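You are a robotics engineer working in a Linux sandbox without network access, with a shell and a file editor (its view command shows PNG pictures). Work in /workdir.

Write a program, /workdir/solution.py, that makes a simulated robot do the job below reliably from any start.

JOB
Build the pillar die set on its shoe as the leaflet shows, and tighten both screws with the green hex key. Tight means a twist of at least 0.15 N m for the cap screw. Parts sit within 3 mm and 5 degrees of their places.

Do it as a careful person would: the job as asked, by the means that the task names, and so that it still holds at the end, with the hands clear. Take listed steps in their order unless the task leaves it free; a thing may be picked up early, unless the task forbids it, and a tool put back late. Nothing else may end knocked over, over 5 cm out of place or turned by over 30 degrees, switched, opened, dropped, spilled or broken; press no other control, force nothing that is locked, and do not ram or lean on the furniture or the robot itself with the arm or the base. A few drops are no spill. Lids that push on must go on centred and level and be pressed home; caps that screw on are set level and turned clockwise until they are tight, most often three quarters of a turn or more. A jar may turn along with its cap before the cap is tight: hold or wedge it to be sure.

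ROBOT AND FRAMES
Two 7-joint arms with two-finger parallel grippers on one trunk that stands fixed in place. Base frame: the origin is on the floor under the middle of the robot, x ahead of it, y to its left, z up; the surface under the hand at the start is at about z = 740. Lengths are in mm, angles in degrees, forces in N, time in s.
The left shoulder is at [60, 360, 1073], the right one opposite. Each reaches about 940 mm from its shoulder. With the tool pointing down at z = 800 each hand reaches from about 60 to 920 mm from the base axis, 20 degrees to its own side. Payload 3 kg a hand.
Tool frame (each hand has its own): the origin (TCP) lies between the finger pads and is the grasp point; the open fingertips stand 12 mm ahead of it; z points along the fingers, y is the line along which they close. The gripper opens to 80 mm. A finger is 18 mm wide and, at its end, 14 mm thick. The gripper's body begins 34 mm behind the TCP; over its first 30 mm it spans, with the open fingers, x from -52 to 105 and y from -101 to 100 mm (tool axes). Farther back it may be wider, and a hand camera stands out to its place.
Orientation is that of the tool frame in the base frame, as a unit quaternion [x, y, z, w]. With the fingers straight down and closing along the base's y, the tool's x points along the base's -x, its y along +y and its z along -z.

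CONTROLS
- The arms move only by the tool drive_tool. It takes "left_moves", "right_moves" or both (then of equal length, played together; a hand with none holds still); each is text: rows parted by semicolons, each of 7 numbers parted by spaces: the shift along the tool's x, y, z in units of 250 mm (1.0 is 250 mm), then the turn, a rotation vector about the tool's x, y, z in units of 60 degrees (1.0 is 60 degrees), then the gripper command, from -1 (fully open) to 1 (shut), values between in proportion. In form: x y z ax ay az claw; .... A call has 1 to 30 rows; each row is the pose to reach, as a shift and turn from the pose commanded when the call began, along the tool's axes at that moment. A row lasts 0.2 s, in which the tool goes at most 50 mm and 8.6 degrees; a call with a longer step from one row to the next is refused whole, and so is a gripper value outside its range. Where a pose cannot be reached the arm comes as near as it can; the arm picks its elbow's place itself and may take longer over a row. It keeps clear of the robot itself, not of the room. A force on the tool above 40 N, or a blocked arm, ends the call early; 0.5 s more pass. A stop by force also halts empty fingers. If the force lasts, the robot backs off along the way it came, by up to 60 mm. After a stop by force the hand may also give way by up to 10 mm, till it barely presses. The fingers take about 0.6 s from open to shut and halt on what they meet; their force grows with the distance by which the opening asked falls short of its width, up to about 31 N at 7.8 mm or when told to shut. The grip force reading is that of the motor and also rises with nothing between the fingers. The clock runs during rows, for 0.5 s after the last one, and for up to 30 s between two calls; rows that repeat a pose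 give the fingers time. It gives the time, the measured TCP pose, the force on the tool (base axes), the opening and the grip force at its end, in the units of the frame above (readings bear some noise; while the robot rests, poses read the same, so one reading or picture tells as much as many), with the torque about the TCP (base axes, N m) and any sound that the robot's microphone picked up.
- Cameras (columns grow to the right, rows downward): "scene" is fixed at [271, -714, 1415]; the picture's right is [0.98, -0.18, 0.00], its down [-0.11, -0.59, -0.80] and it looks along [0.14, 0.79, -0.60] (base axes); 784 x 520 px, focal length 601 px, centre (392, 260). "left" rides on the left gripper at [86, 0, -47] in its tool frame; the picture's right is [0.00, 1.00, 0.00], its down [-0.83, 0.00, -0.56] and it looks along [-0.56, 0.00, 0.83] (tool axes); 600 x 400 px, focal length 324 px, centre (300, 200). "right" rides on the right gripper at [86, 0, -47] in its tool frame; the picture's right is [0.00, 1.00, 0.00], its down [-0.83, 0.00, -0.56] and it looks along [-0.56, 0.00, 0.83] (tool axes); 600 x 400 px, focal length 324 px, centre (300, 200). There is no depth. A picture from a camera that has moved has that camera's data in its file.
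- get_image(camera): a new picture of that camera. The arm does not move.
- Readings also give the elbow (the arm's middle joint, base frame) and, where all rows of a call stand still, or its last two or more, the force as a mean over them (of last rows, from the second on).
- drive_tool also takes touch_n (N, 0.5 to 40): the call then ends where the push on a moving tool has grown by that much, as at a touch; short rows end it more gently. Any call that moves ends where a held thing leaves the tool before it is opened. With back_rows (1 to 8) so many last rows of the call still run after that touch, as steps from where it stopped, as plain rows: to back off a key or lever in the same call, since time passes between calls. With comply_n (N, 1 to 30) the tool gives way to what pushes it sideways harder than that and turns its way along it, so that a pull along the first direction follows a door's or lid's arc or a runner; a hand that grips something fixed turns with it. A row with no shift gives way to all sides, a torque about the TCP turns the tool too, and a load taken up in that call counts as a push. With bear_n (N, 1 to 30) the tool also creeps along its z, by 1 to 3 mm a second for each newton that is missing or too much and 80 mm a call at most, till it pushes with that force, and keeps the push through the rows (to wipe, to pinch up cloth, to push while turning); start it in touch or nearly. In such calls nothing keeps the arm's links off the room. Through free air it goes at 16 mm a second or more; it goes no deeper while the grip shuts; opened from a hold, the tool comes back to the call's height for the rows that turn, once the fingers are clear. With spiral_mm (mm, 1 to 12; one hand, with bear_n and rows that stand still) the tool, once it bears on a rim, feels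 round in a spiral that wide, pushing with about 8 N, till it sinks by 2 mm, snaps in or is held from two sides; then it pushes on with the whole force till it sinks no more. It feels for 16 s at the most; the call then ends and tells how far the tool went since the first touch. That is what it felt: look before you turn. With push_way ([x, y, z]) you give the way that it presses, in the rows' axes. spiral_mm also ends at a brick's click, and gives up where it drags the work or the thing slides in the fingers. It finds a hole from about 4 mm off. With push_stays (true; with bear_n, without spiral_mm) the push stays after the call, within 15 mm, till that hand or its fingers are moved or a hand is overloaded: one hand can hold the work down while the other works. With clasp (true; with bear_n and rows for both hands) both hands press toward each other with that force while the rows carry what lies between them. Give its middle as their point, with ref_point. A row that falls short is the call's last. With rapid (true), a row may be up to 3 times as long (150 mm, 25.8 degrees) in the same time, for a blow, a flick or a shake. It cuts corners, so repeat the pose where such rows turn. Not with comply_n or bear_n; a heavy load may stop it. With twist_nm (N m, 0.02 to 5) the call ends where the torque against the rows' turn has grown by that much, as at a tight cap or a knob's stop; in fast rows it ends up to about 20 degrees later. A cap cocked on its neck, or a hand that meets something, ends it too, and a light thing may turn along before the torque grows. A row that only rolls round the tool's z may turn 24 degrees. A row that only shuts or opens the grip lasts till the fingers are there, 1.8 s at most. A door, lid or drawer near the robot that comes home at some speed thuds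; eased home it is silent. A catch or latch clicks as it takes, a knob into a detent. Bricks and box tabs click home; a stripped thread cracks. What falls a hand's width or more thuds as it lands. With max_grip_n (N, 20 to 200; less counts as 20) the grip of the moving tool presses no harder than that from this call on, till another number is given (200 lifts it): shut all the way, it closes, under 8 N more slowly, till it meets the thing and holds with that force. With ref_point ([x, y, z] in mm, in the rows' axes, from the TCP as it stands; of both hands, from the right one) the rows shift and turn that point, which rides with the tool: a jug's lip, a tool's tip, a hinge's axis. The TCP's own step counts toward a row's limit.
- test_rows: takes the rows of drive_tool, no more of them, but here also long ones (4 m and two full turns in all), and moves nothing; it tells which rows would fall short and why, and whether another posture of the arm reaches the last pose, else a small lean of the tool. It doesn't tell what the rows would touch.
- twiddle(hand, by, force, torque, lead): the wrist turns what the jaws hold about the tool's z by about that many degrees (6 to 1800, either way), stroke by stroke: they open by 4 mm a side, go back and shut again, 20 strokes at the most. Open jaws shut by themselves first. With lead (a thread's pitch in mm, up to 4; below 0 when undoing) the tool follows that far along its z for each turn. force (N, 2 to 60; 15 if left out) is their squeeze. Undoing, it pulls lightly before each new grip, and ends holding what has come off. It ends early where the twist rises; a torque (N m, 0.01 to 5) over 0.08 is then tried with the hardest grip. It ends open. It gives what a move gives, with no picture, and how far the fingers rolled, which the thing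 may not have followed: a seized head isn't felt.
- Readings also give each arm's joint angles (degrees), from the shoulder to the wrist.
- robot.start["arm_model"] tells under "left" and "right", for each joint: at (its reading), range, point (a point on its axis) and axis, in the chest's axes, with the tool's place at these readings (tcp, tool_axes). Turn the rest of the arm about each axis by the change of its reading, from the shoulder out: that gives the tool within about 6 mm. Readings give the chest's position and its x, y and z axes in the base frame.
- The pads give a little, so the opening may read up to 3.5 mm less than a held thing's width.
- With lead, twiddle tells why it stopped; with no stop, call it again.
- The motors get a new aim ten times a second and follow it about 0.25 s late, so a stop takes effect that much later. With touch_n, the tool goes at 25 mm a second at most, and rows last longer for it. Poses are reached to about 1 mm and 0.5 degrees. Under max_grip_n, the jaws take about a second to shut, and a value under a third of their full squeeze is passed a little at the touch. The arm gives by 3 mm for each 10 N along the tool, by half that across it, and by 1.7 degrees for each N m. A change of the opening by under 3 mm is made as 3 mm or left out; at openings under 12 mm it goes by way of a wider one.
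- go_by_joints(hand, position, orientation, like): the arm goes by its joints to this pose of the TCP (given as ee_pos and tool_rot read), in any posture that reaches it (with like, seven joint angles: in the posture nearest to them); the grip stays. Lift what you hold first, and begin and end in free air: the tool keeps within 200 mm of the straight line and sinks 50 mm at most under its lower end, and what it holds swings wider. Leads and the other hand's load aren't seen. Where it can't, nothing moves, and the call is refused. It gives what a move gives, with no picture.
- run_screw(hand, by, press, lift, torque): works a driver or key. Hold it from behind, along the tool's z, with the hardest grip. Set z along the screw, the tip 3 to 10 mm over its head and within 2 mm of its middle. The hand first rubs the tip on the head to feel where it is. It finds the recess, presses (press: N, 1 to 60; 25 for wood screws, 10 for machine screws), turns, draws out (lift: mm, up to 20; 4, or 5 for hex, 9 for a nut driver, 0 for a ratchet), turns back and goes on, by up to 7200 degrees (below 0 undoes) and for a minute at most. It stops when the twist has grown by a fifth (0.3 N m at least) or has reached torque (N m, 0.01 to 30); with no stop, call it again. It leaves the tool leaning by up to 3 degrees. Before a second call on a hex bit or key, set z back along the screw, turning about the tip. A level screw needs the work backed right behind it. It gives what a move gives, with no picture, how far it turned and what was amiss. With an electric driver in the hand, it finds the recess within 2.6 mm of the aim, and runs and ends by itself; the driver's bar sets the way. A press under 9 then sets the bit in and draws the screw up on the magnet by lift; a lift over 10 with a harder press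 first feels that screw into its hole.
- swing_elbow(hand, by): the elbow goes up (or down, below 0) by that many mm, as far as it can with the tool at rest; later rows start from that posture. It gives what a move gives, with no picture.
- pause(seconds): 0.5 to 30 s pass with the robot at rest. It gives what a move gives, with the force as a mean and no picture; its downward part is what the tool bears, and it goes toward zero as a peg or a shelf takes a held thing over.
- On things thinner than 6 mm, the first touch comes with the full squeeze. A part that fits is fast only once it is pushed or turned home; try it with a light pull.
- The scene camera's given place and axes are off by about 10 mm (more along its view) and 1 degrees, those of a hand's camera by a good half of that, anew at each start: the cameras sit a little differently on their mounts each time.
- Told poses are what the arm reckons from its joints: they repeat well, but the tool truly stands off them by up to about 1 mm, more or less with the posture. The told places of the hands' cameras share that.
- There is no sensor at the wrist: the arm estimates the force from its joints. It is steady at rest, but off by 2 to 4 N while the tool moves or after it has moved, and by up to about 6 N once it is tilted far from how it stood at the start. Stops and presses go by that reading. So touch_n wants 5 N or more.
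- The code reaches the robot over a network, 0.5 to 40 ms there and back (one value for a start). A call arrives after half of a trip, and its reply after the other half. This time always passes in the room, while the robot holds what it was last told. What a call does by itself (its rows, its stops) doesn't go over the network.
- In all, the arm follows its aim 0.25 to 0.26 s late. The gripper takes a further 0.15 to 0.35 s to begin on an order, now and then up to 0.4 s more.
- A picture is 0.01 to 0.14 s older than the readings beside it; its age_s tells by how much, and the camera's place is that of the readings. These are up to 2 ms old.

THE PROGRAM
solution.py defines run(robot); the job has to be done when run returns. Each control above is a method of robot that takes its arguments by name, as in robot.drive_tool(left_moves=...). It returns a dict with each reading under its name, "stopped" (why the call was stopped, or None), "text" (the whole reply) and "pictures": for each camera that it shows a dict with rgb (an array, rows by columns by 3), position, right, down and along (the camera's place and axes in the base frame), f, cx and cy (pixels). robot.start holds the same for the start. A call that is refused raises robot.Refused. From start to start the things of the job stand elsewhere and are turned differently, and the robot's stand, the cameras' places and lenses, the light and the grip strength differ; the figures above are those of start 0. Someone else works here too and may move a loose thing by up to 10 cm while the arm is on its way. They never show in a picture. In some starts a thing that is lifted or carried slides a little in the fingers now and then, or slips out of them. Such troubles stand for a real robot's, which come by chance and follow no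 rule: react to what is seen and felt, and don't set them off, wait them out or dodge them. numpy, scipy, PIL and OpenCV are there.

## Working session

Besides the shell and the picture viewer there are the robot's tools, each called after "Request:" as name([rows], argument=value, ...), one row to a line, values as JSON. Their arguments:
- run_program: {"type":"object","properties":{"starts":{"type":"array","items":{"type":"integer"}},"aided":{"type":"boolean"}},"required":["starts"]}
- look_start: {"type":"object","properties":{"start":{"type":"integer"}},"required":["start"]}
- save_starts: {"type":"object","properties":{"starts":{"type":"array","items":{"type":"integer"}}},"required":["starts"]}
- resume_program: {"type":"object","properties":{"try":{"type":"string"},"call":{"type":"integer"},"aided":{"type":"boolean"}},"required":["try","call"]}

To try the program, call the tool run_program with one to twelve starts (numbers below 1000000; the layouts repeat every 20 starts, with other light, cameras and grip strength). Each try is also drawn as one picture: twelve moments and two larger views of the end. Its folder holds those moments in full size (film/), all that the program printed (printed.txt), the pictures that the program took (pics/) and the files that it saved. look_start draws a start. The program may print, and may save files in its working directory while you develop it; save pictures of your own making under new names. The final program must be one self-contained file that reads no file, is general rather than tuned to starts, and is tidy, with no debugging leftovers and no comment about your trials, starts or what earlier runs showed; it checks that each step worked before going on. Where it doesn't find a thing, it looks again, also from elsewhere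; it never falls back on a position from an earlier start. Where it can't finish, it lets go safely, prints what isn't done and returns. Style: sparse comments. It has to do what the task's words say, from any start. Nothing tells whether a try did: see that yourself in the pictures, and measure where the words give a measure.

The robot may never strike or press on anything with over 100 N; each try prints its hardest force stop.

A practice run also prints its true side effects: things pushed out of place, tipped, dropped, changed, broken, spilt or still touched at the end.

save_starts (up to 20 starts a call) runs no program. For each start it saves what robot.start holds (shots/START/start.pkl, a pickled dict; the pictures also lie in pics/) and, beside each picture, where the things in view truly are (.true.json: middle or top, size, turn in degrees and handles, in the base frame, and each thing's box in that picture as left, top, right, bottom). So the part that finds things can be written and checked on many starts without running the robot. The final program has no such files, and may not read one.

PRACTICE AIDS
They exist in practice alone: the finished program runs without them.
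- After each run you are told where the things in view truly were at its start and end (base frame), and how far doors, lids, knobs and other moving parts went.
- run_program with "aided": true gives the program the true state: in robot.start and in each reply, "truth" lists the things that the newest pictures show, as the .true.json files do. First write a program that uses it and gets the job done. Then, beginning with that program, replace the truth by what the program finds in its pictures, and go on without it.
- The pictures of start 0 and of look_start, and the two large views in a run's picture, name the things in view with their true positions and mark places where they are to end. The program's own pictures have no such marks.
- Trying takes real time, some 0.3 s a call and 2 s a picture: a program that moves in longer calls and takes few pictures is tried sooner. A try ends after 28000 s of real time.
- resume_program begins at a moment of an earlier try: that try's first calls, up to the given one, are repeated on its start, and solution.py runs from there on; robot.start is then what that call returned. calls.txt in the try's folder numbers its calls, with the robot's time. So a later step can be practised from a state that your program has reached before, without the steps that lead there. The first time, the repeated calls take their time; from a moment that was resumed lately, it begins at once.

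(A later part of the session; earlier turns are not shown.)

View /tmp/m.png

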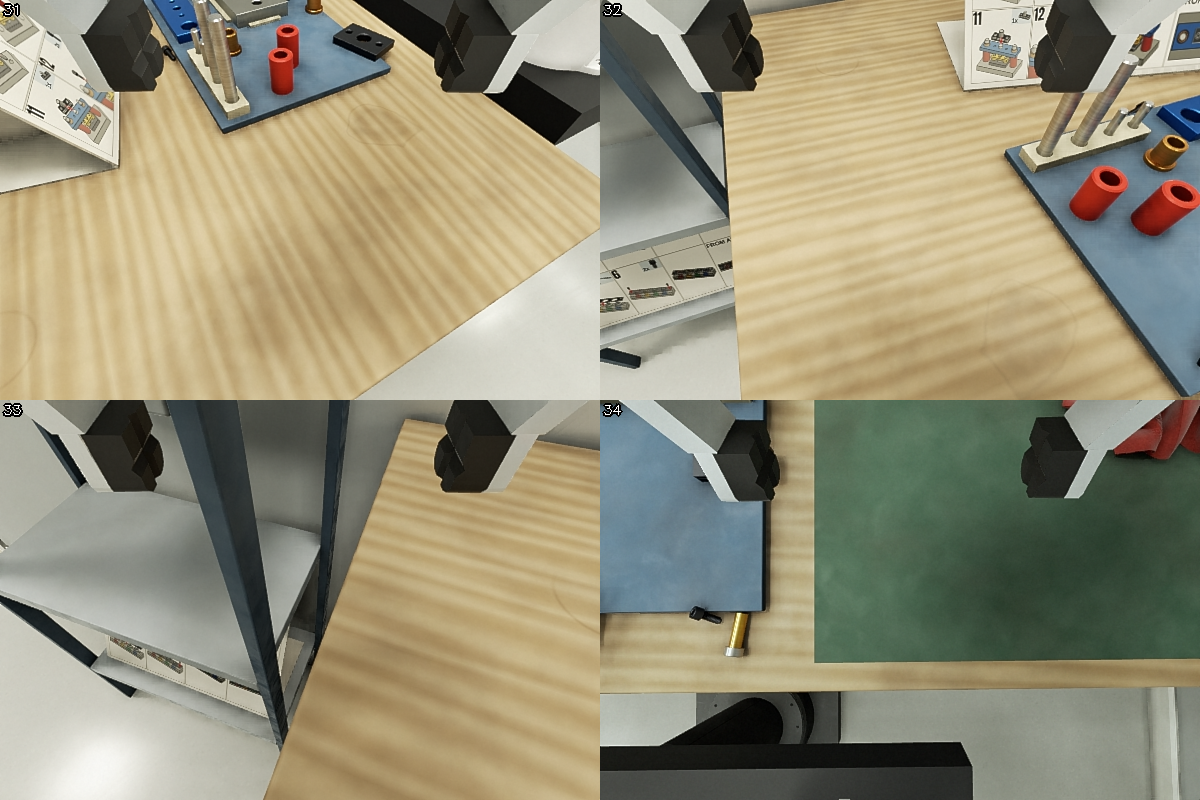

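View /tmp/n.png

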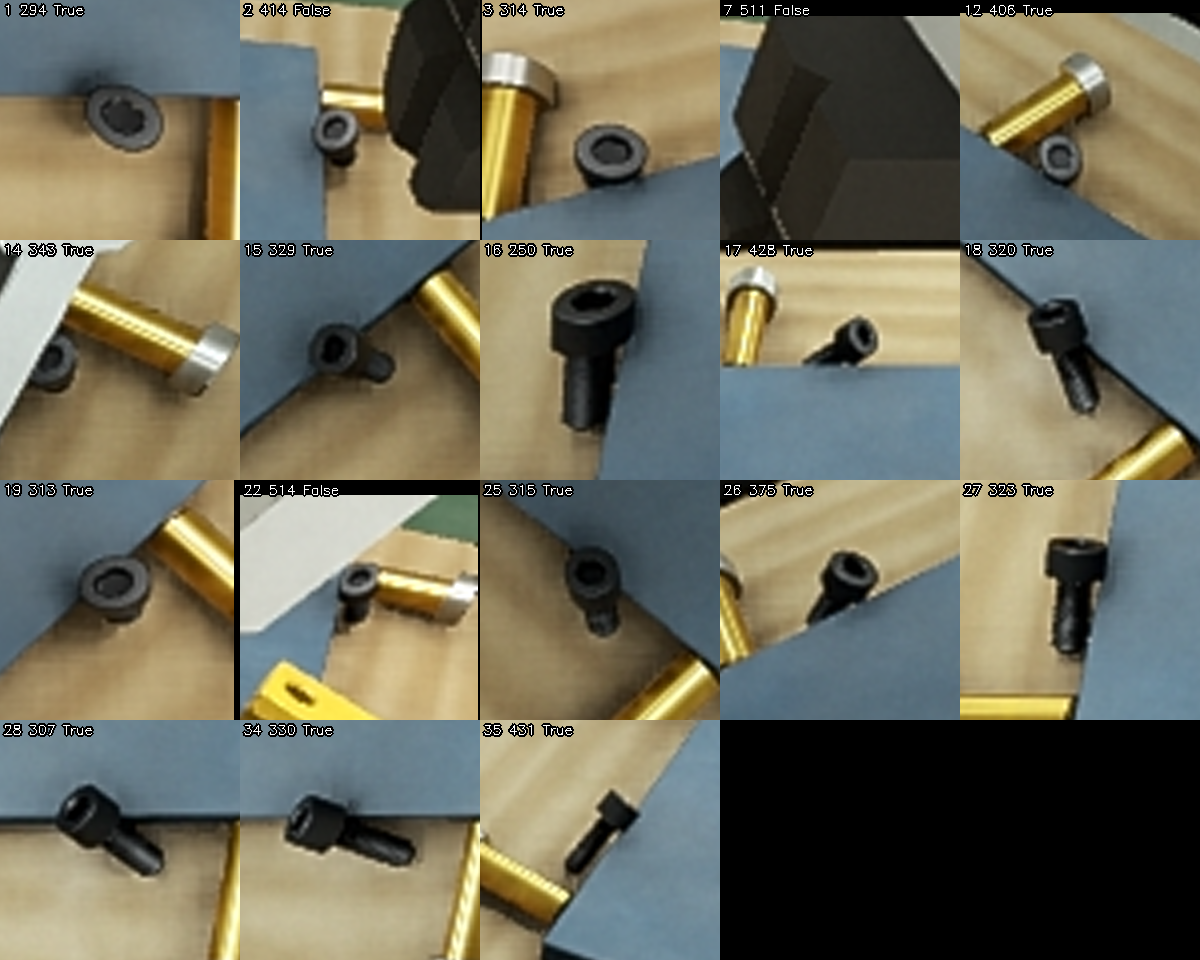

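```bash
cd /workdir/dev; ls; wc -l src/*; cat src/44_scene*
```

```text
build.py
cal1.py
crops.py
dbgfind.py
det1.py
det2.py
e1.py
e2.py
ed.py
fake.py
geo1.py
geo2.py
geo3.py
geofit.py
hooks.py
lg.sh
lib.py
mem.py
mini.py
mont.py
names.py
p3.py
p4.py
p5.py
plan1.py
plan2.py
plan3.py
recal.py
sk.py
solution_019.py
src
src_bak024
st.py
stack.py
stats.py
t1.py
t2.py
t3.py
t4.py
t5.py
t6.py
t_job.py
t_pos.py
t_screw.py
t_survey.py
    95 src/00_head.py
   135 src/10_shapes.py
    33 src/12_bench.py
    77 src/14_kinds.py
   166 src/20_view.py
   108 src/30_kin.py
    40 src/32_relief.py
   221 src/34_find.py
   125 src/35_arm.py
   153 src/40_cell.py
    67 src/42_board.py
   176 src/44_scene.py
   174 src/46_plan.py
   168 src/48_steps.py
   281 src/50_job.py
   195 src/52_screws.py
    44 src/60_run.py
  2258 total
# ---------------------------------------------------------------- what is known of the table

RACKS = Shape(*BOARD.solids[1:], step=4)
RACK_SEATS = {DOWEL: [pose([RACK_X, y, 23.5]) for y in (143, 177)], PILLAR: [pose([RACK_X, y, 57]) for y in (217, 262)],
              KEY: [shifted(turn(Z, 90), [RACK_X, KEY_Y, 66])]}


def leaflet_in(search):
    """The leaflet's pose, by the white edge on which it stands."""
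    x, y = np.mgrid[100:460:4, -520:521:4]
    total, count = search.mean('white', np.stack([x, y, 0 * x + TABLE], -1), search.views)
    white, guesses = (total / (count + 0.3)).astype(np.float32), []
    u, v = np.mgrid[-160:161:4, -240:241:4]
    for yaw in range(-36, 37, 2):
        behind, along, _ = apply(turn(Z, -yaw), np.stack([u, v, 0 * u], -1)).transpose(2, 0, 1)
        edge = np.sign(behind) * (np.abs(behind) < 20) * (np.abs(along) < 210)
        response = cv2.filter2D(white, -1, (2 * edge / np.abs(edge).sum()).astype(np.float32), borderType=cv2.BORDER_CONSTANT) * (x > 140)
        guesses.append((response.max(), shifted(turn(Z, yaw), [x.flat[response.argmax()] - 6, y.flat[response.argmax()], TABLE])))
    contrast, foot = max(guesses, key=first)
    note('leaflet', contrast, foot[:3, 3], heading(foot[:3, 0]))  # dev
    return [(LEAFLET, foot @ turn(Y, 30))] if contrast > 0.25 else []


class Scene:
    """Keeps track of the parts, and looks for those whose place isn't known."""

    def __init__(self, cell):
        self.cell = cell
        self.shoe = pose([*SHOE_AT, 0])
        self.leaflet = []
        self.parts = [Part(kind) for kind in (KEY, PILLAR, PILLAR, DOWEL, DOWEL, TOP_PLATE, SPRING, SPRING, BRIDGE, BUSH, BUSH,
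                                              SHANK_PLATE, DIE_PLATE, PUNCH, SCREW, SCREW, BUTTON)]
        self.key = self.parts[0]

    def assembly(self, without=None):
        return [(SHOE, self.shoe)] + [(p.kind.shape, p.pose) for p in self.parts if p.fitted and p is not without]

    def loose(self, without=None):
        return [(p.kind.shape, p.pose) for p in self.parts if p.pose is not None and not p.fitted and p is not without]

    def things(self, without=None):
        return [(RACKS, np.eye(4)), (NEST, np.eye(4))] + self.leaflet + self.assembly(without) + self.loose(without)

    def guides(self, step):
        return [p for p in self.parts if p.fitted and p.kind is step.guide and (not p.kind.round or p.pose[1, 3] * step.y >= 0)]

    def relief(self, without=None):
        return Relief([(BOARD, np.eye(4))] + self.things(without))

    def update(self):
        self.cell.relief = self.relief()

    def refit(self, views, newcomers=(), sinking=None):
        """Fits the assembly's parts and some new bodies (shape, pose, prior) to the views; gives the new bodies' poses."""
        fitted = [p for p in self.parts if p.fitted]
        free = [(p.kind.shape, p.pose, stiffness([0.5, 0.5, 0.6 if p is sinking else 0.1], 1 if p.kind.round else 0.5))
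                for p in fitted]
        fixed = [(SHOE, self.shoe), (BOARD, np.eye(4))]
        poses = adjust(views, [*newcomers, *free], fixed, [(NEST, np.eye(4))] + self.loose(), (4, 3, 2, 2, 2))
        note('   refit', [(p.kind.name[-6:], round(gap(p.pose, T)[0], 1), round(gap(p.pose, T)[1], 1)) for p, T in zip(fitted, poses[len(newcomers):]) if max(gap(p.pose, T)) > 0.7])  # dev
        sketch(views, [(b[0], T) for b, T in zip([*newcomers, *free], poses)] + fixed)  # dev
        for part, T in zip(fitted, poses[len(newcomers):]):
            part.pose = T
        return poses[:len(newcomers)]

    def verify(self, part, views):
        if support(part.kind.shape, part.pose, views, self.assembly(part)) < 0.45:
            part.fitted = False
            raise Lost(f'the {part.kind.name} has left its place')

    def forget(self, part):
        part.last, part.pose = part.pose, None
        part.fitted = part.sought = part.missed = False
        self.update()

    def search(self, views, part):
        return Search(views, self.things(part), self.relief(part))

    def survey(self, arm, calibrating=False):
        """Pictures of the arm's half of the table."""
        self.cell.park(self.cell.other(arm))
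        views = []
        for distance in (290, 350, 420):
            for pitch in (32, 0, 8, -8, 16) if calibrating else (16,):
                views += self.cell.look(arm, np.array([[-10.0, 0, 10]]), [distance], views, pitches=(pitch,))
            if not calibrating or calibrate(arm, views):
                break
        else:
            raise Lost(f'the {arm.side} camera could not be calibrated')
        outer = []
        for x, y in ((-100, 140), (70, 150), (60, 280), (-100, 280)):
            outer += self.cell.look(arm, np.array([[x, y * arm.sign, 10.0]]), [310], outer)
        if calibrating:
            calibrate(arm, views + outer)
            balance(arm, views + outer)
        return views + outer

    def set_up(self):
        overview = find_board(self.cell)
        views = self.survey(self.cell.arms[0], True) + self.survey(self.cell.arms[1], True)
        overview.relocate()
        self.leaflet = leaflet_in(Search(views + [overview], self.things(), None))
        self.shoe = fit(SHOE, self.shoe, views, stiffness([2, 2, 0.01], [0.01, 0.01, 1]), [(NEST, np.eye(4))], (3, 2, 2))[0]
        for part in self.parts:
            merit, T = self.spot(part, views)
            part.pose = T if merit > LIKELY else None
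        self.update()

    def spot(self, part, views, middle=(0, 0), reach=(270, 420), hint=None):
        """Looks for a loose part in the views, first where it should be; gives the merit and the pose of the best find."""
        search = self.search(views, part)
        taken = [p.pose for p in self.parts if p is not part and p.pose is not None]
        for seat in RACK_SEATS.get(part.kind, ()):
            if all(gap(seat, T)[0] > 8 for T in taken) and (np.abs(seat[:2, 3] - middle) <= reach).all():
                merit, T = search.seated(part.kind, seat)
                if merit > LIKELY:
                    note('racked', part.kind.name, round(merit, 2), T[:3, 3], angle(T[:3, 2], Z).round(1))  # dev
                    return merit, T
        merit, T = search.find(part.kind, middle, reach, [] if hint is None else [hint])
        note('spot', part.kind.name, round(merit, 2), None if T is None else (T[:3, 3], angle(T[:3, 2], Z).round(1)), [v.index for v in views])  # dev
        return merit, T

    def close_views(self, point, distance, count):
        arm = self.cell.nearer(point)
        points, views = point + 12 * np.vstack([np.eye(3), -np.eye(3)[:2]]), []
        for _ in range(count):
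            views += self.cell.look(arm, points, [distance], views, self.things())
        return views

    def rounds(self, last):
        """Ever wider looks for a part that was last seen there: the views, the middle of their ground and its reach."""
        views, near = [], np.zeros(2) if last is None else last[:2, 3]
        if last is not None:
            views = self.close_views(np.r_[near, 10], 300, 3)
            yield views, near, (180, 180)
        for arm in sorted(self.cell.arms, key=lambda arm: -arm.sign * near[1]):
            views = views + self.survey(arm)
            yield views, (0, 0), (270, 420)
        for x, y in ((-120, 430), (100, 430), (-120, -430), (100, -430), (190, 0), (-170, 0), (0, 580), (0, -580)):
            yield self.close_views(np.array([x, y, 0.0]), 330, 2), (x, y), (200, 200)

    def hunt(self, part):
        """Looks for a part till it is sure of it. One that was only missed in a view counts as still there if it is nowhere else."""
        part.sought, best = True, (LIKELY, None)
        for views, middle, reach in self.rounds(part.last):
            self.review(views)
            merit, T = self.spot(part, views, middle, reach, part.last)
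            if DOUBTFUL < merit < SURE:
                merit, T = self.spot(part, self.close_views(T[:3, 3], 210, 3), T[:2, 3], (24, 24), T)
            best = max(best, (merit, T), key=first)
            if merit > CLEAR:
                break
        part.missed &= best[1] is None
        part.pose = part.last if part.missed else best[1]
        self.update()

    def review(self, views, without=None):
        """Forgets the loose parts that the views should show and don't; tells whether there were any."""
        gone = [p for p in self.parts if p.pose is not None and not (p.fitted or p.missed or p is without)
                and Search(views, self.things(p), None).absent(p.kind, p.pose)]
        for part in gone:
            note('absent', part.kind.name, part.pose[:3, 3], [v.index for v in views])  # dev
            self.forget(part)
            part.missed = True
        return bool(gone)

    def loose_ones(self, kind):
        """The unfitted parts of a kind, after a look for all parts whose places aren't known."""
        while lost := [p for p in self.parts if p.pose is None and not p.sought]:
            self.hunt(lost[0])
        spare = [p for p in self.parts if p.kind is kind and not p.fitted]
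        if all(p.pose is None for p in spare):
            self.hunt(spare[0])
        if all(p.pose is None for p in spare):
            raise Lost(f'the {kind.name} was not found')
        return [p for p in spare if p.pose is not None]
```

```bash
cd /workdir/dev; cat src/40_cell* src/34_find*
```

```text
# ---------------------------------------------------------------- both arms in the room

def raised(T, level):
    return shifted(T, max(level - T[2, 3], 0) * Z)


def between(a, b):
    return np.linspace(a, b, int(np.abs(a - b).max() / 2.5) + 2)


class Cell:
    """Moves the arms clear of each other and of what is on the table."""

    def __init__(self, robot):
        self.robot = robot
        self.arms = Arm(robot, 'left'), Arm(robot, 'right')
        self.mishaps = []
        self.relief = Relief([(Shape(block(2000, 2000, TABLE, 130), step=500), np.eye(4))])

    def other(self, arm):
        return self.arms[arm is self.arms[0]]

    def nearer(self, point):
        return self.arms[int(apply(self.arms[0].bench, point)[1] < 0)]

    def spacing(self, arm, joints):
        other = self.other(arm)
        theirs = other.balls(np.array([other.joints, *other.bound_for]))
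        apart = np.linalg.norm(arm.balls(joints)[..., None, None, :] - theirs, axis=-1)
        return (apart - arm.linkage.ball_radius[:, None, None] - other.linkage.ball_radius).min((-1, -2, -3))

    def links_clear(self, arm, joints):
        links = np.flatnonzero((arm.linkage.ball_link >= 4) & (arm.linkage.ball_link <= 6))
        return self.relief.headroom(arm.balls(joints)[..., links, :] - np.outer(arm.linkage.ball_radius[links], 0.8 * Z), 30) > 0

    def cramp(self, arm, joints):
        """Grows as the arm nears the other one's shoulder, which the robot keeps it away from."""
        apart = np.linalg.norm(arm.linkage.balls(joints) - self.other(arm).linkage.points[0], axis=-1) - arm.linkage.ball_radius
        return (np.maximum(150 - apart.min(-1), 0) / 25) ** 2

    def posture(self, arm, T, beside=False, moving=1.0):
        """The easiest joint angles for that pose and their cost; beside keeps off the other arm as it stands."""
        q = arm.postures(T)
        cost = arm.linkage.strain(q) + moving * np.abs(q - arm.joints).max(1, initial=0) / 150
        q, cost = q[np.argsort(cost)[:16]], np.sort(cost)[:16]
        if len(q):
            cost = np.where(self.links_clear(arm, q), cost + self.cramp(arm, q), np.inf)
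            if beside:
                cost = np.where(self.spacing(arm, q) > 20, cost, np.inf)
        return (q[cost.argmin()], cost.min()) if len(q) and cost.min() < 100 else (None, np.inf)

    def misgivings(self, arm, T):
        """A cost for tool poses like those at which something has gone wrong."""
        return sum(3 * np.exp(-np.sum(np.divide(gap(T, bad), (15, 25)) ** 2)) for which, bad in self.mishaps if which is arm)

    def path_clear(self, arm, path, stray):
        """Whether the joint path has room, also where the arm strays from it by that much between its ends."""
        points = np.vstack([HAND_SKIN[::5]] + [apply(F, FINGER.corners) for F in finger_poses(arm.width)]
                           + ([apply(arm.load.in_hand, arm.load.kind.skin[::3])] if arm.load else []))
        tools = inv(arm.bench) @ arm.linkage.tool_poses(path)
        points = spread(tools, points)
        stray = np.minimum(np.linalg.norm(tools[:, None, :3, 3] - tools[[0, -1], :3, 3], axis=-1).min(1) / 5, stray)
        room = np.where(stray > 25, self.relief.headroom(points, 40), self.relief.headroom(points, 20))
        return (room > 18 + stray).all() and self.links_clear(arm, path).all()

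    def route(self, arm, goal, joints):
        for stray, level in itertools.product((45, 0), (-np.inf, *range(80, 440, 25))):
            start, end = raised(arm.tool, level), raised(goal, level)
            at_start, at_end = arm.follow(arm.joints, start), arm.follow(joints, end)
            if at_start is not None and at_end is not None and self.path_clear(arm, between(at_start, at_end), stray):
                whole = np.vstack([between(arm.joints, at_start), between(at_start, at_end), between(at_end, joints)])
                return start, end, at_end, self.spacing(arm, whole).min()

    def travel(self, arm, goal, joints=None, remedies=None):
        """Takes the tool through free air to above the goal, and down to it. Where there is no way, it tries the remedies in turn."""
        joints = self.posture(arm, goal)[0] if joints is None else joints
        remedies = (self.make_way, self.unwind) if remedies is None else remedies
        if joints is not None and (route := self.route(arm, goal, joints)):
            start, end, at_end, spacing = route
            note('travel', arm.side, goal[:3, 3], 'level', start[2, 3].round(), end[2, 3].round(), 'spacing', spacing.round(), joints.round())  # dev
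            if spacing < 10:
                self.make_way(arm)
            arm.parked = False
            with contextlib.suppress(self.robot.Refused):
                stopped = gap(arm.tool, start)[0] > 2 and arm.move(start)
                risen = gap(arm.tool, start)[0] < 10
                if stopped or risen and (arm.go(end, at_end) or gap(arm.tool, goal)[0] > 2 and arm.move(goal, 30)):
                    arm.shift(40 * Z)
                    raise Trouble(f'the {arm.side} arm was stopped on its way')
                if risen:
                    return
        note('NO WAY', arm.side, arm.joints, goal[:3, 3], joints, len(remedies))  # dev
        if joints is None or not remedies:
            raise Trouble(f'the {arm.side} arm has no way there')
        remedies[0](arm)
        self.travel(arm, goal, joints, remedies[1:])

    def make_way(self, arm):
        self.park(self.other(arm))

    def unwind(self, arm):
        """Goes up, further ahead if the robot's body is in the way, then straight out to its own side, where the elbow settles."""
        for ahead in (0, 60, 60):
            if arm.move(shifted(raised(arm.tool, 260), ahead * arm.bench[0, :3])):
                break
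            if arm.tool[2, 3] > 250:
                arm.move(inv(arm.bench) @ shifted(DOWN, [500, 520 * arm.sign, 1080]))
                break

    def park(self, arm):
        if not arm.parked:
            arm.parked = True
            self.travel(arm, inv(arm.bench) @ shifted(DOWN, [400, 560 * arm.sign, 1080]), remedies=[self.unwind])
            arm.parked = True

    def withdraw(self):
        for arm in self.arms:
            with contextlib.suppress(Trouble):
                self.travel(arm, inv(arm.bench) @ arm.home)

    def vantages(self, arm, points, distances, earlier, things, pitches, partner):
        """Poses from which the arm's camera sees the points, unlike the earlier views; the best first."""
        target, options = points.mean(0), []
        for distance, yaw, pitch in itertools.product(distances, range(-180, 180, 20), pitches):
            T = arm.aimed(target, distance, yaw, pitch)
            camera = T @ arm.lens
            if self.relief.headroom(apply(T, np.vstack([HAND_SKIN[::5], [[0, -54, 12], [0, 54, 12]]])), 20) < 20:
                continue
            joints, cost = self.posture(arm, T, beside=bool(partner))
            if joints is not None:
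                hidden = np.zeros(len(points), bool)
                for shape, place in things:
                    hidden |= shape.hides(apply(inv(place), camera[:3, 3]), apply(inv(place), points))
                cost += 12 * hidden.mean() + 0.3 * (pitch < 0) + (distance - distances[0]) / 30
                cost += sum(4 * np.exp(-(angle(v.eye - target, camera[:3, 3] - target) / 28) ** 2)
                            + 2 * np.exp(-(gap(v.camera, camera)[1] / 55) ** 2) for v in earlier)
                if partner:
                    cost += 7 * np.exp(-(camera[:3, 2] @ partner.tool[:3, 1] / 0.55) ** 2)
                options.append((cost, T, joints))
        return sorted(options, key=first)

    def look(self, arm, points, distances, earlier=(), things=(), pitches=(0, 16, 32), partner=None):
        """A list of one view of the points, or of none. A partner stays where it is, and is seen across its jaws."""
        for _, T, joints in self.vantages(arm, points, distances, earlier, things, pitches, partner)[:10]:
            route = self.route(arm, T, joints)
            if route is None or partner and route[3] < 10:
                continue
            try:
                self.travel(arm, T, joints, [] if partner else [self.make_way])
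            except Trouble:
                continue
            return [arm.view(self.other(arm).gripper())]
        return []
# ---------------------------------------------------------------- finding parts

BOARD_COLOUR = np.array([96, 115, 136])
SURE, CLEAR, LIKELY, DOUBTFUL = 0.6, 0.55, 0.47, 0.4


def ramp(x, a, b):
    return np.clip((x - a) / (b - a), 0, 1)


def standing_out(light):
    """How much each pixel differs from its surroundings. Bare steel mirrors the board, and shows by this alone."""
    return np.abs(light - cv2.medianBlur(np.uint8(40 * light + 0.5), 41) / np.float32(40))


def likeness(view, colour):
    """For each pixel, how much it looks like that colour, up to 255; the board's colour sets the white balance."""
    if colour not in view.maps:
        r, g, b = np.log(cv2.GaussianBlur(view.rgb * np.float32(view.arm.gain), (0, 0), 0.8) + 10).transpose(2, 0, 1)
        rg, gb, light = r - g, g - b, (r + g + b) / 3
        red, tint = ramp(rg - gb, 0.3, 0.55), np.hypot(rg, gb + 0.02)
        dark = np.maximum(ramp(light, 4.1, 3.7) * ramp(tint, 0.3, 0.18), ramp(light, 3.5, 3.2) * ramp(tint, 0.6, 0.4))
        share = {
            'red': lambda: red,
            'bronze': lambda: ramp(rg + gb + 0.3 * ramp(light, 4.4, 3.6), 0.55, 0.85) * ramp(rg - 0.2 * gb, 0.05, 0.15) * (1 - red),
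            'yellow': lambda: ramp(gb - rg, 0.25, 0.45) * ramp(rg, -0.2, -0.08),
            'gold': lambda: ramp(gb - rg, 0.15, 0.35) * ramp(rg, -0.2, -0.08),
            'blue': lambda: ramp(-rg - gb, 0.55, 0.8),
            'green': lambda: ramp(-rg, 0.3, 0.5) * ramp(gb, 0.1, 0.3),
            'black': lambda: np.maximum(dark, ramp(tint, 0.16, 0.08) * ramp(light, 5.1, 4.6)),
            'steel': lambda: np.max([ramp(light, 4.3, 3.9) * ramp(tint + 0.3 * gb, 0.45, 0.3), ramp(np.hypot(0.6 * rg - 0.02, gb), 0.17, 0.1),
                                     ramp(standing_out(light), 0.07, 0.18) * ramp(tint + 0.3 * gb, 0.4, 0.28)], axis=0),
            'white': lambda: ramp(tint, 0.2, 0.12) * ramp(light, 4.5, 4.8),
        }[colour]()
        view.maps[colour] = np.uint8(255 * share)
    return view.maps[colour]


def balance(arm, views):
    x, y = np.mgrid[-120:60:6, -280:281:6].reshape(2, -1)
    points = np.c_[x, y, 0 * x][np.abs(y) > 105]
    pixels = [v.sample(v.rgb, v.project(points)[0])[v.shows(points)] for v in views]
    arm.gain = BOARD_COLOUR / np.median(np.vstack(pixels), 0)


def open_pixels(view, things):
    """1 where the view isn't taken up by the fingers or the given things."""
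    mask = np.zeros(view.rgb.shape[:2], np.uint8)
    mask[2:-2, 2:-2] = 1
    for shape, T in view.screens + things:
        for s in shape.solids:
            corners = apply(T, s.corners())
            depth = (corners - view.eye) @ view.camera[:3, 2] - 15
            ahead, behind = corners[depth > 0], corners[depth <= 0, None]
            cuts = ahead + (behind - ahead) * (depth[depth > 0] / (depth[depth > 0] - depth[depth <= 0, None]))[..., None]
            if len(ahead):
                uv = view.project(np.vstack([ahead, *cuts]))[0]
                cv2.fillConvexPoly(mask, cv2.convexHull(uv.round().astype(np.int32)), 0)
    return cv2.erode(mask, disc(1.5))


class Search:
    """Looks for parts in some views, given the things that are known to be there."""

    def __init__(self, views, things, relief):
        self.views, self.things, self.relief = views, things, relief
        self.open = {view: open_pixels(view, things) for view in views}

    def mean(self, colour, points, views):
        """The summed likeness at the points over the views, and the number of views that count for each."""
        total, count = 0, 0
        for view in views:
            uv, depth = view.project(points)
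            weight = view.sample(self.open[view], uv) * (depth > 20) * np.minimum(300 / depth, 1.5)
            total, count = total + weight * view.sample(likeness(view, colour), uv) / 255, count + weight
        return total, count

    def seeds(self, kind, middle, reach):
        cell = 3
        x, y = np.mgrid[-reach[0]:reach[0] + 1:cell, -reach[1]:reach[1] + 1:cell]
        points = np.stack([x + middle[0], y + middle[1], 0.0 * x], -1)
        half = np.sort(np.ptp(kind.shape.corners, axis=0)) / 2
        points[..., 2] = self.relief.at(points) + min(half[0], 9)
        total, count = self.mean(kind.colour, points, self.views)
        share = (total / (count + 0.4)).astype(np.float32) ** 2
        size = max(np.sqrt(half[1] * half[2]) * 0.55, 4) / cell
        score = cv2.GaussianBlur(share, (0, 0), size) - 0.8 * cv2.GaussianBlur(share, (0, 0), 2.5 * size)
        peaks = np.argwhere((score == cv2.dilate(score, disc(size + 2))) & (score > 0.03))
        return [points[i, j] for i, j in sorted(peaks, key=lambda ij: -score[tuple(ij)]) if not self.on_leaflet(points[i, j])]

    def best_views(self, point, n=5):
        ball = point + 8 * np.vstack([np.eye(3), -np.eye(3)[:2]])
        seen = [(view.shows(ball, self.things, 10).mean() / view.project(point)[1], i) for i, view in enumerate(self.views)]
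        return [self.views[i] for share, i in sorted(seen, reverse=True)[:n] if share > 0]

    def coloured(self, kind, flesh, views):
        """The likeness and the weight of the views, summed over each set of a part's inner points."""
        sums = [self.mean(colour, flesh[..., kind.flesh_colours == colour, :], views) for colour in set(kind.flesh_colours)]
        return sum(total.sum(-1) for total, _ in sums), sum(count.sum(-1) for _, count in sums)

    def lay(self, kind, turns, spots, views):
        """Lowers the part, in each of the turns, onto each of its spots; gives the best pose of each turn and its score."""
        hulls = kind.skin[::max(len(kind.skin) // 70, 1)] @ turns.transpose(0, 2, 1)
        places = spots - np.array([self.relief.headroom(hull + spot[:, None], -2) for hull, spot in zip(hulls, spots)])[..., None] * Z
        total, count = self.coloured(kind, (kind.flesh @ turns.transpose(0, 2, 1))[:, None] + places[:, :, None], views)
        doubt = 0.15 * count.max() + 1
        score = (total + 0.4 * doubt) / (count + doubt)
        return places[np.arange(len(turns)), score.argmax(1)], score.max(1)

    def guesses(self, kind, seed, views):
        """Ways in which the part may rest at the seed, flat or leaning on a step; those that fit its colours best."""
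        ring = (kind.shape.radius + 10) * np.array([turn(Z, a)[:3, 0] for a in range(0, 360, 15)])
        downhill = -np.minimum(self.relief.at(seed + ring), self.relief.at(seed) + 16) @ unit(ring)
        leans = [np.eye(4)] + [turn(np.cross(Z, downhill), a) for a in (14, 28, 42) if np.linalg.norm(downhill) > 8]
        turns = []
        for rest in kind.rests:
            upright = abs(rest[2, 2]) > 0.999
            yaws = [0] if kind.round and upright else range(0, 180 if upright else 360, 10 if kind.shape.radius > 35 else 15)
            turns += [(lean @ turn(Z, yaw) @ rest)[:3, :3] for yaw in yaws for lean in leans]
        turns = np.array(turns)
        grid = np.array([(i, j, 0) for i in range(-2, 3) for j in range(-2, 3) if i * i + j * j < 6])
        places, apart = np.tile(seed, (len(turns), 1)), max(kind.shape.radius / 4.5, 4.5)
        for kept in (150, 100, 60):
            places, score = self.lay(kind, turns, places[:, None] + apart * grid, views[:4])
            order = np.argsort(-score)[:kept]
            turns, places, score, apart = turns[order], places[order], score[order], apart / 2.5
        found = []
        for R, place in zip(turns[score > max(0.3, score[0] - 0.22)], places):
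            if len(found) < 14 and all(np.dot(misfit(kind, pose(place, R), other), (2, 1)) > 22 for other in found):
                found.append(pose(place, R))
        return found

    def near(self, T):
        return [(BOARD, np.eye(4))] + [(shape, place) for shape, place in self.things
                                       if np.linalg.norm(place[:3, 3] - T[:3, 3]) < shape.radius + 160]

    def on_leaflet(self, point):
        return point[2] > 12 and any(shape.distance(apply(inv(T), point)) < 30 for shape, T in self.things if shape is LEAFLET)

    def merit(self, kind, T, views):
        if self.on_leaflet(T[:3, 3]):
            return 0
        total, count = self.coloured(kind, apply(T, kind.flesh), views)
        afloat = max(self.relief.headroom(apply(T, kind.skin), 2), -self.relief.headroom(apply(T, kind.skin), -3))
        return support(kind.shape, T, views, self.near(T)) * ramp(total / (count + 8), 0.1, 0.6) * ramp(afloat, 16, 3)

    def refine(self, kind, T, views, reaches=(6, 5, 4, 3)):
        T = kind.tidy(fit(kind.shape, T, views, stiffness(5, 12), self.near(T), reaches)[0])
        return self.merit(kind, T, views), T

    def polish(self, kind, T, views):
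        """Fits again from slightly different poses, and lays the part flat where it seems to lie so."""
        best = self.refine(kind, T, views, (3, 3, 2, 2))
        for _ in range(4):
            T = best[1]
            along = T[:3, 2 if kind.round else 1]
            starts = [T, shifted(T, 3 * along), shifted(T, -3 * along), self.levelled(kind, T, 25)]
            again = max((self.refine(kind, start, views, (4, 3, 3, 2, 2)) for start in starts), key=first)
            best, gain = max(best, again, key=first), again[0] - best[0]
            if gain < 0.02:
                break
        T = self.levelled(kind, best[1], 7)
        T = fit(kind.shape, T, views, stiffness([3, 3, 0.05], [0.05, 0.05, 8]), self.near(T), (3, 2, 2))[0]
        return max(best, (self.merit(kind, T, views) * 1.1, kind.tidy(T)), key=first)

    def levelled(self, kind, T, within):
        downs = [S[:3, :3] @ -rest[2, :3] for rest in kind.rests for S in kind.symmetries()]
        down = max((T[:3, :3] @ down for down in downs), key=lambda down: -down[2])
        if angle(down, -Z) > within:
            return T
        T = pose(T[:3, 3], swing(down, -Z)[:3, :3] @ T[:3, :3])
        return shifted(T, -Z * self.relief.headroom(apply(T, kind.skin), -3))

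    def seated(self, kind, seat):
        """How well the views show the part at a seat that holds it, and its pose there."""
        views, best = self.best_views(apply(seat, 0.7 * kind.top * Z)), (0, seat)
        for yaw in sorted(range(-84, 91, 12), key=abs) if kind is KEY else [0]:
            for start in wobbles(kind, seat @ turn(Z, yaw)) if best[0] < LIKELY else ():
                T = fit(kind.shape, start, views, stiffness(1, [1, 1, 4]), self.near(seat), (3, 3, 2, 2))[0]
                best = max(best, (support(kind.shape, T, views, self.near(T)), T), key=first)
        return best

    def absent(self, kind, T):
        views = [v for v in self.views if v.project(T[:3, 3])[1] < 380 and v.shows(apply(T, kind.flesh), self.things, 12).mean() > 0.85]
        if not views:
            return False
        T = fit(kind.shape, T, views, stiffness(1.5, 3), self.near(T), (3, 2))[0]
        return support(kind.shape, T, views, self.near(T)) < 0.27

    def find(self, kind, middle=(0, 0), reach=(270, 420), hints=()):
        """The best pose for a part of that kind near the middle, and before it its merit, from 0 to 1."""
        best = 0, None
        for seed in [*hints, *self.seeds(kind, middle, reach)[:8]]:
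            views = self.best_views(seed[:3, 3] if seed.ndim == 2 else seed)
            if views and best[0] < SURE:
                guesses = [seed] if seed.ndim == 2 else self.guesses(kind, seed, views)
                rough = sorted((self.refine(kind, T, views[:4]) for T in guesses), key=first, reverse=True)
                best = max([best] + [self.polish(kind, T, views) for merit, T in rough[:3] if merit > max(0.22, 0.75 * rough[0][0])],
                           key=first)
        return best


def wobbles(kind, seat):
    """The seat and, for the key, the poses to which it may lean in its holder."""
    foot = pose((kind.bottom + 10) * Z)
    return [seat] + [seat @ foot @ turn(turn(Z, way)[:3, 0], lean) @ inv(foot)
                     for lean, apart in ((2.5, 45), (5, 24)) for way in range(0, 360, apart) if kind is KEY]


def is_seated(kind, T, seat):
    foot = kind.bottom * Z
    return np.linalg.norm(apply(T, foot) - apply(seat, foot)) < 2.5 and angle(T[:3, 2], seat[:3, 2]) < 8


def misfit(kind, A, B):
    """How far two placements of a part differ in mm and degrees, its symmetry aside."""
    mm = np.linalg.norm(A[:3, 3] - B[:3, 3])
    if kind.round:
        degrees = angle(A[:3, 2], B[:3, 2])
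        return mm, min(degrees, 180 - degrees) if kind.reversible else degrees
    return mm, min(gap(A @ S, B)[1] for S in kind.symmetries())
```

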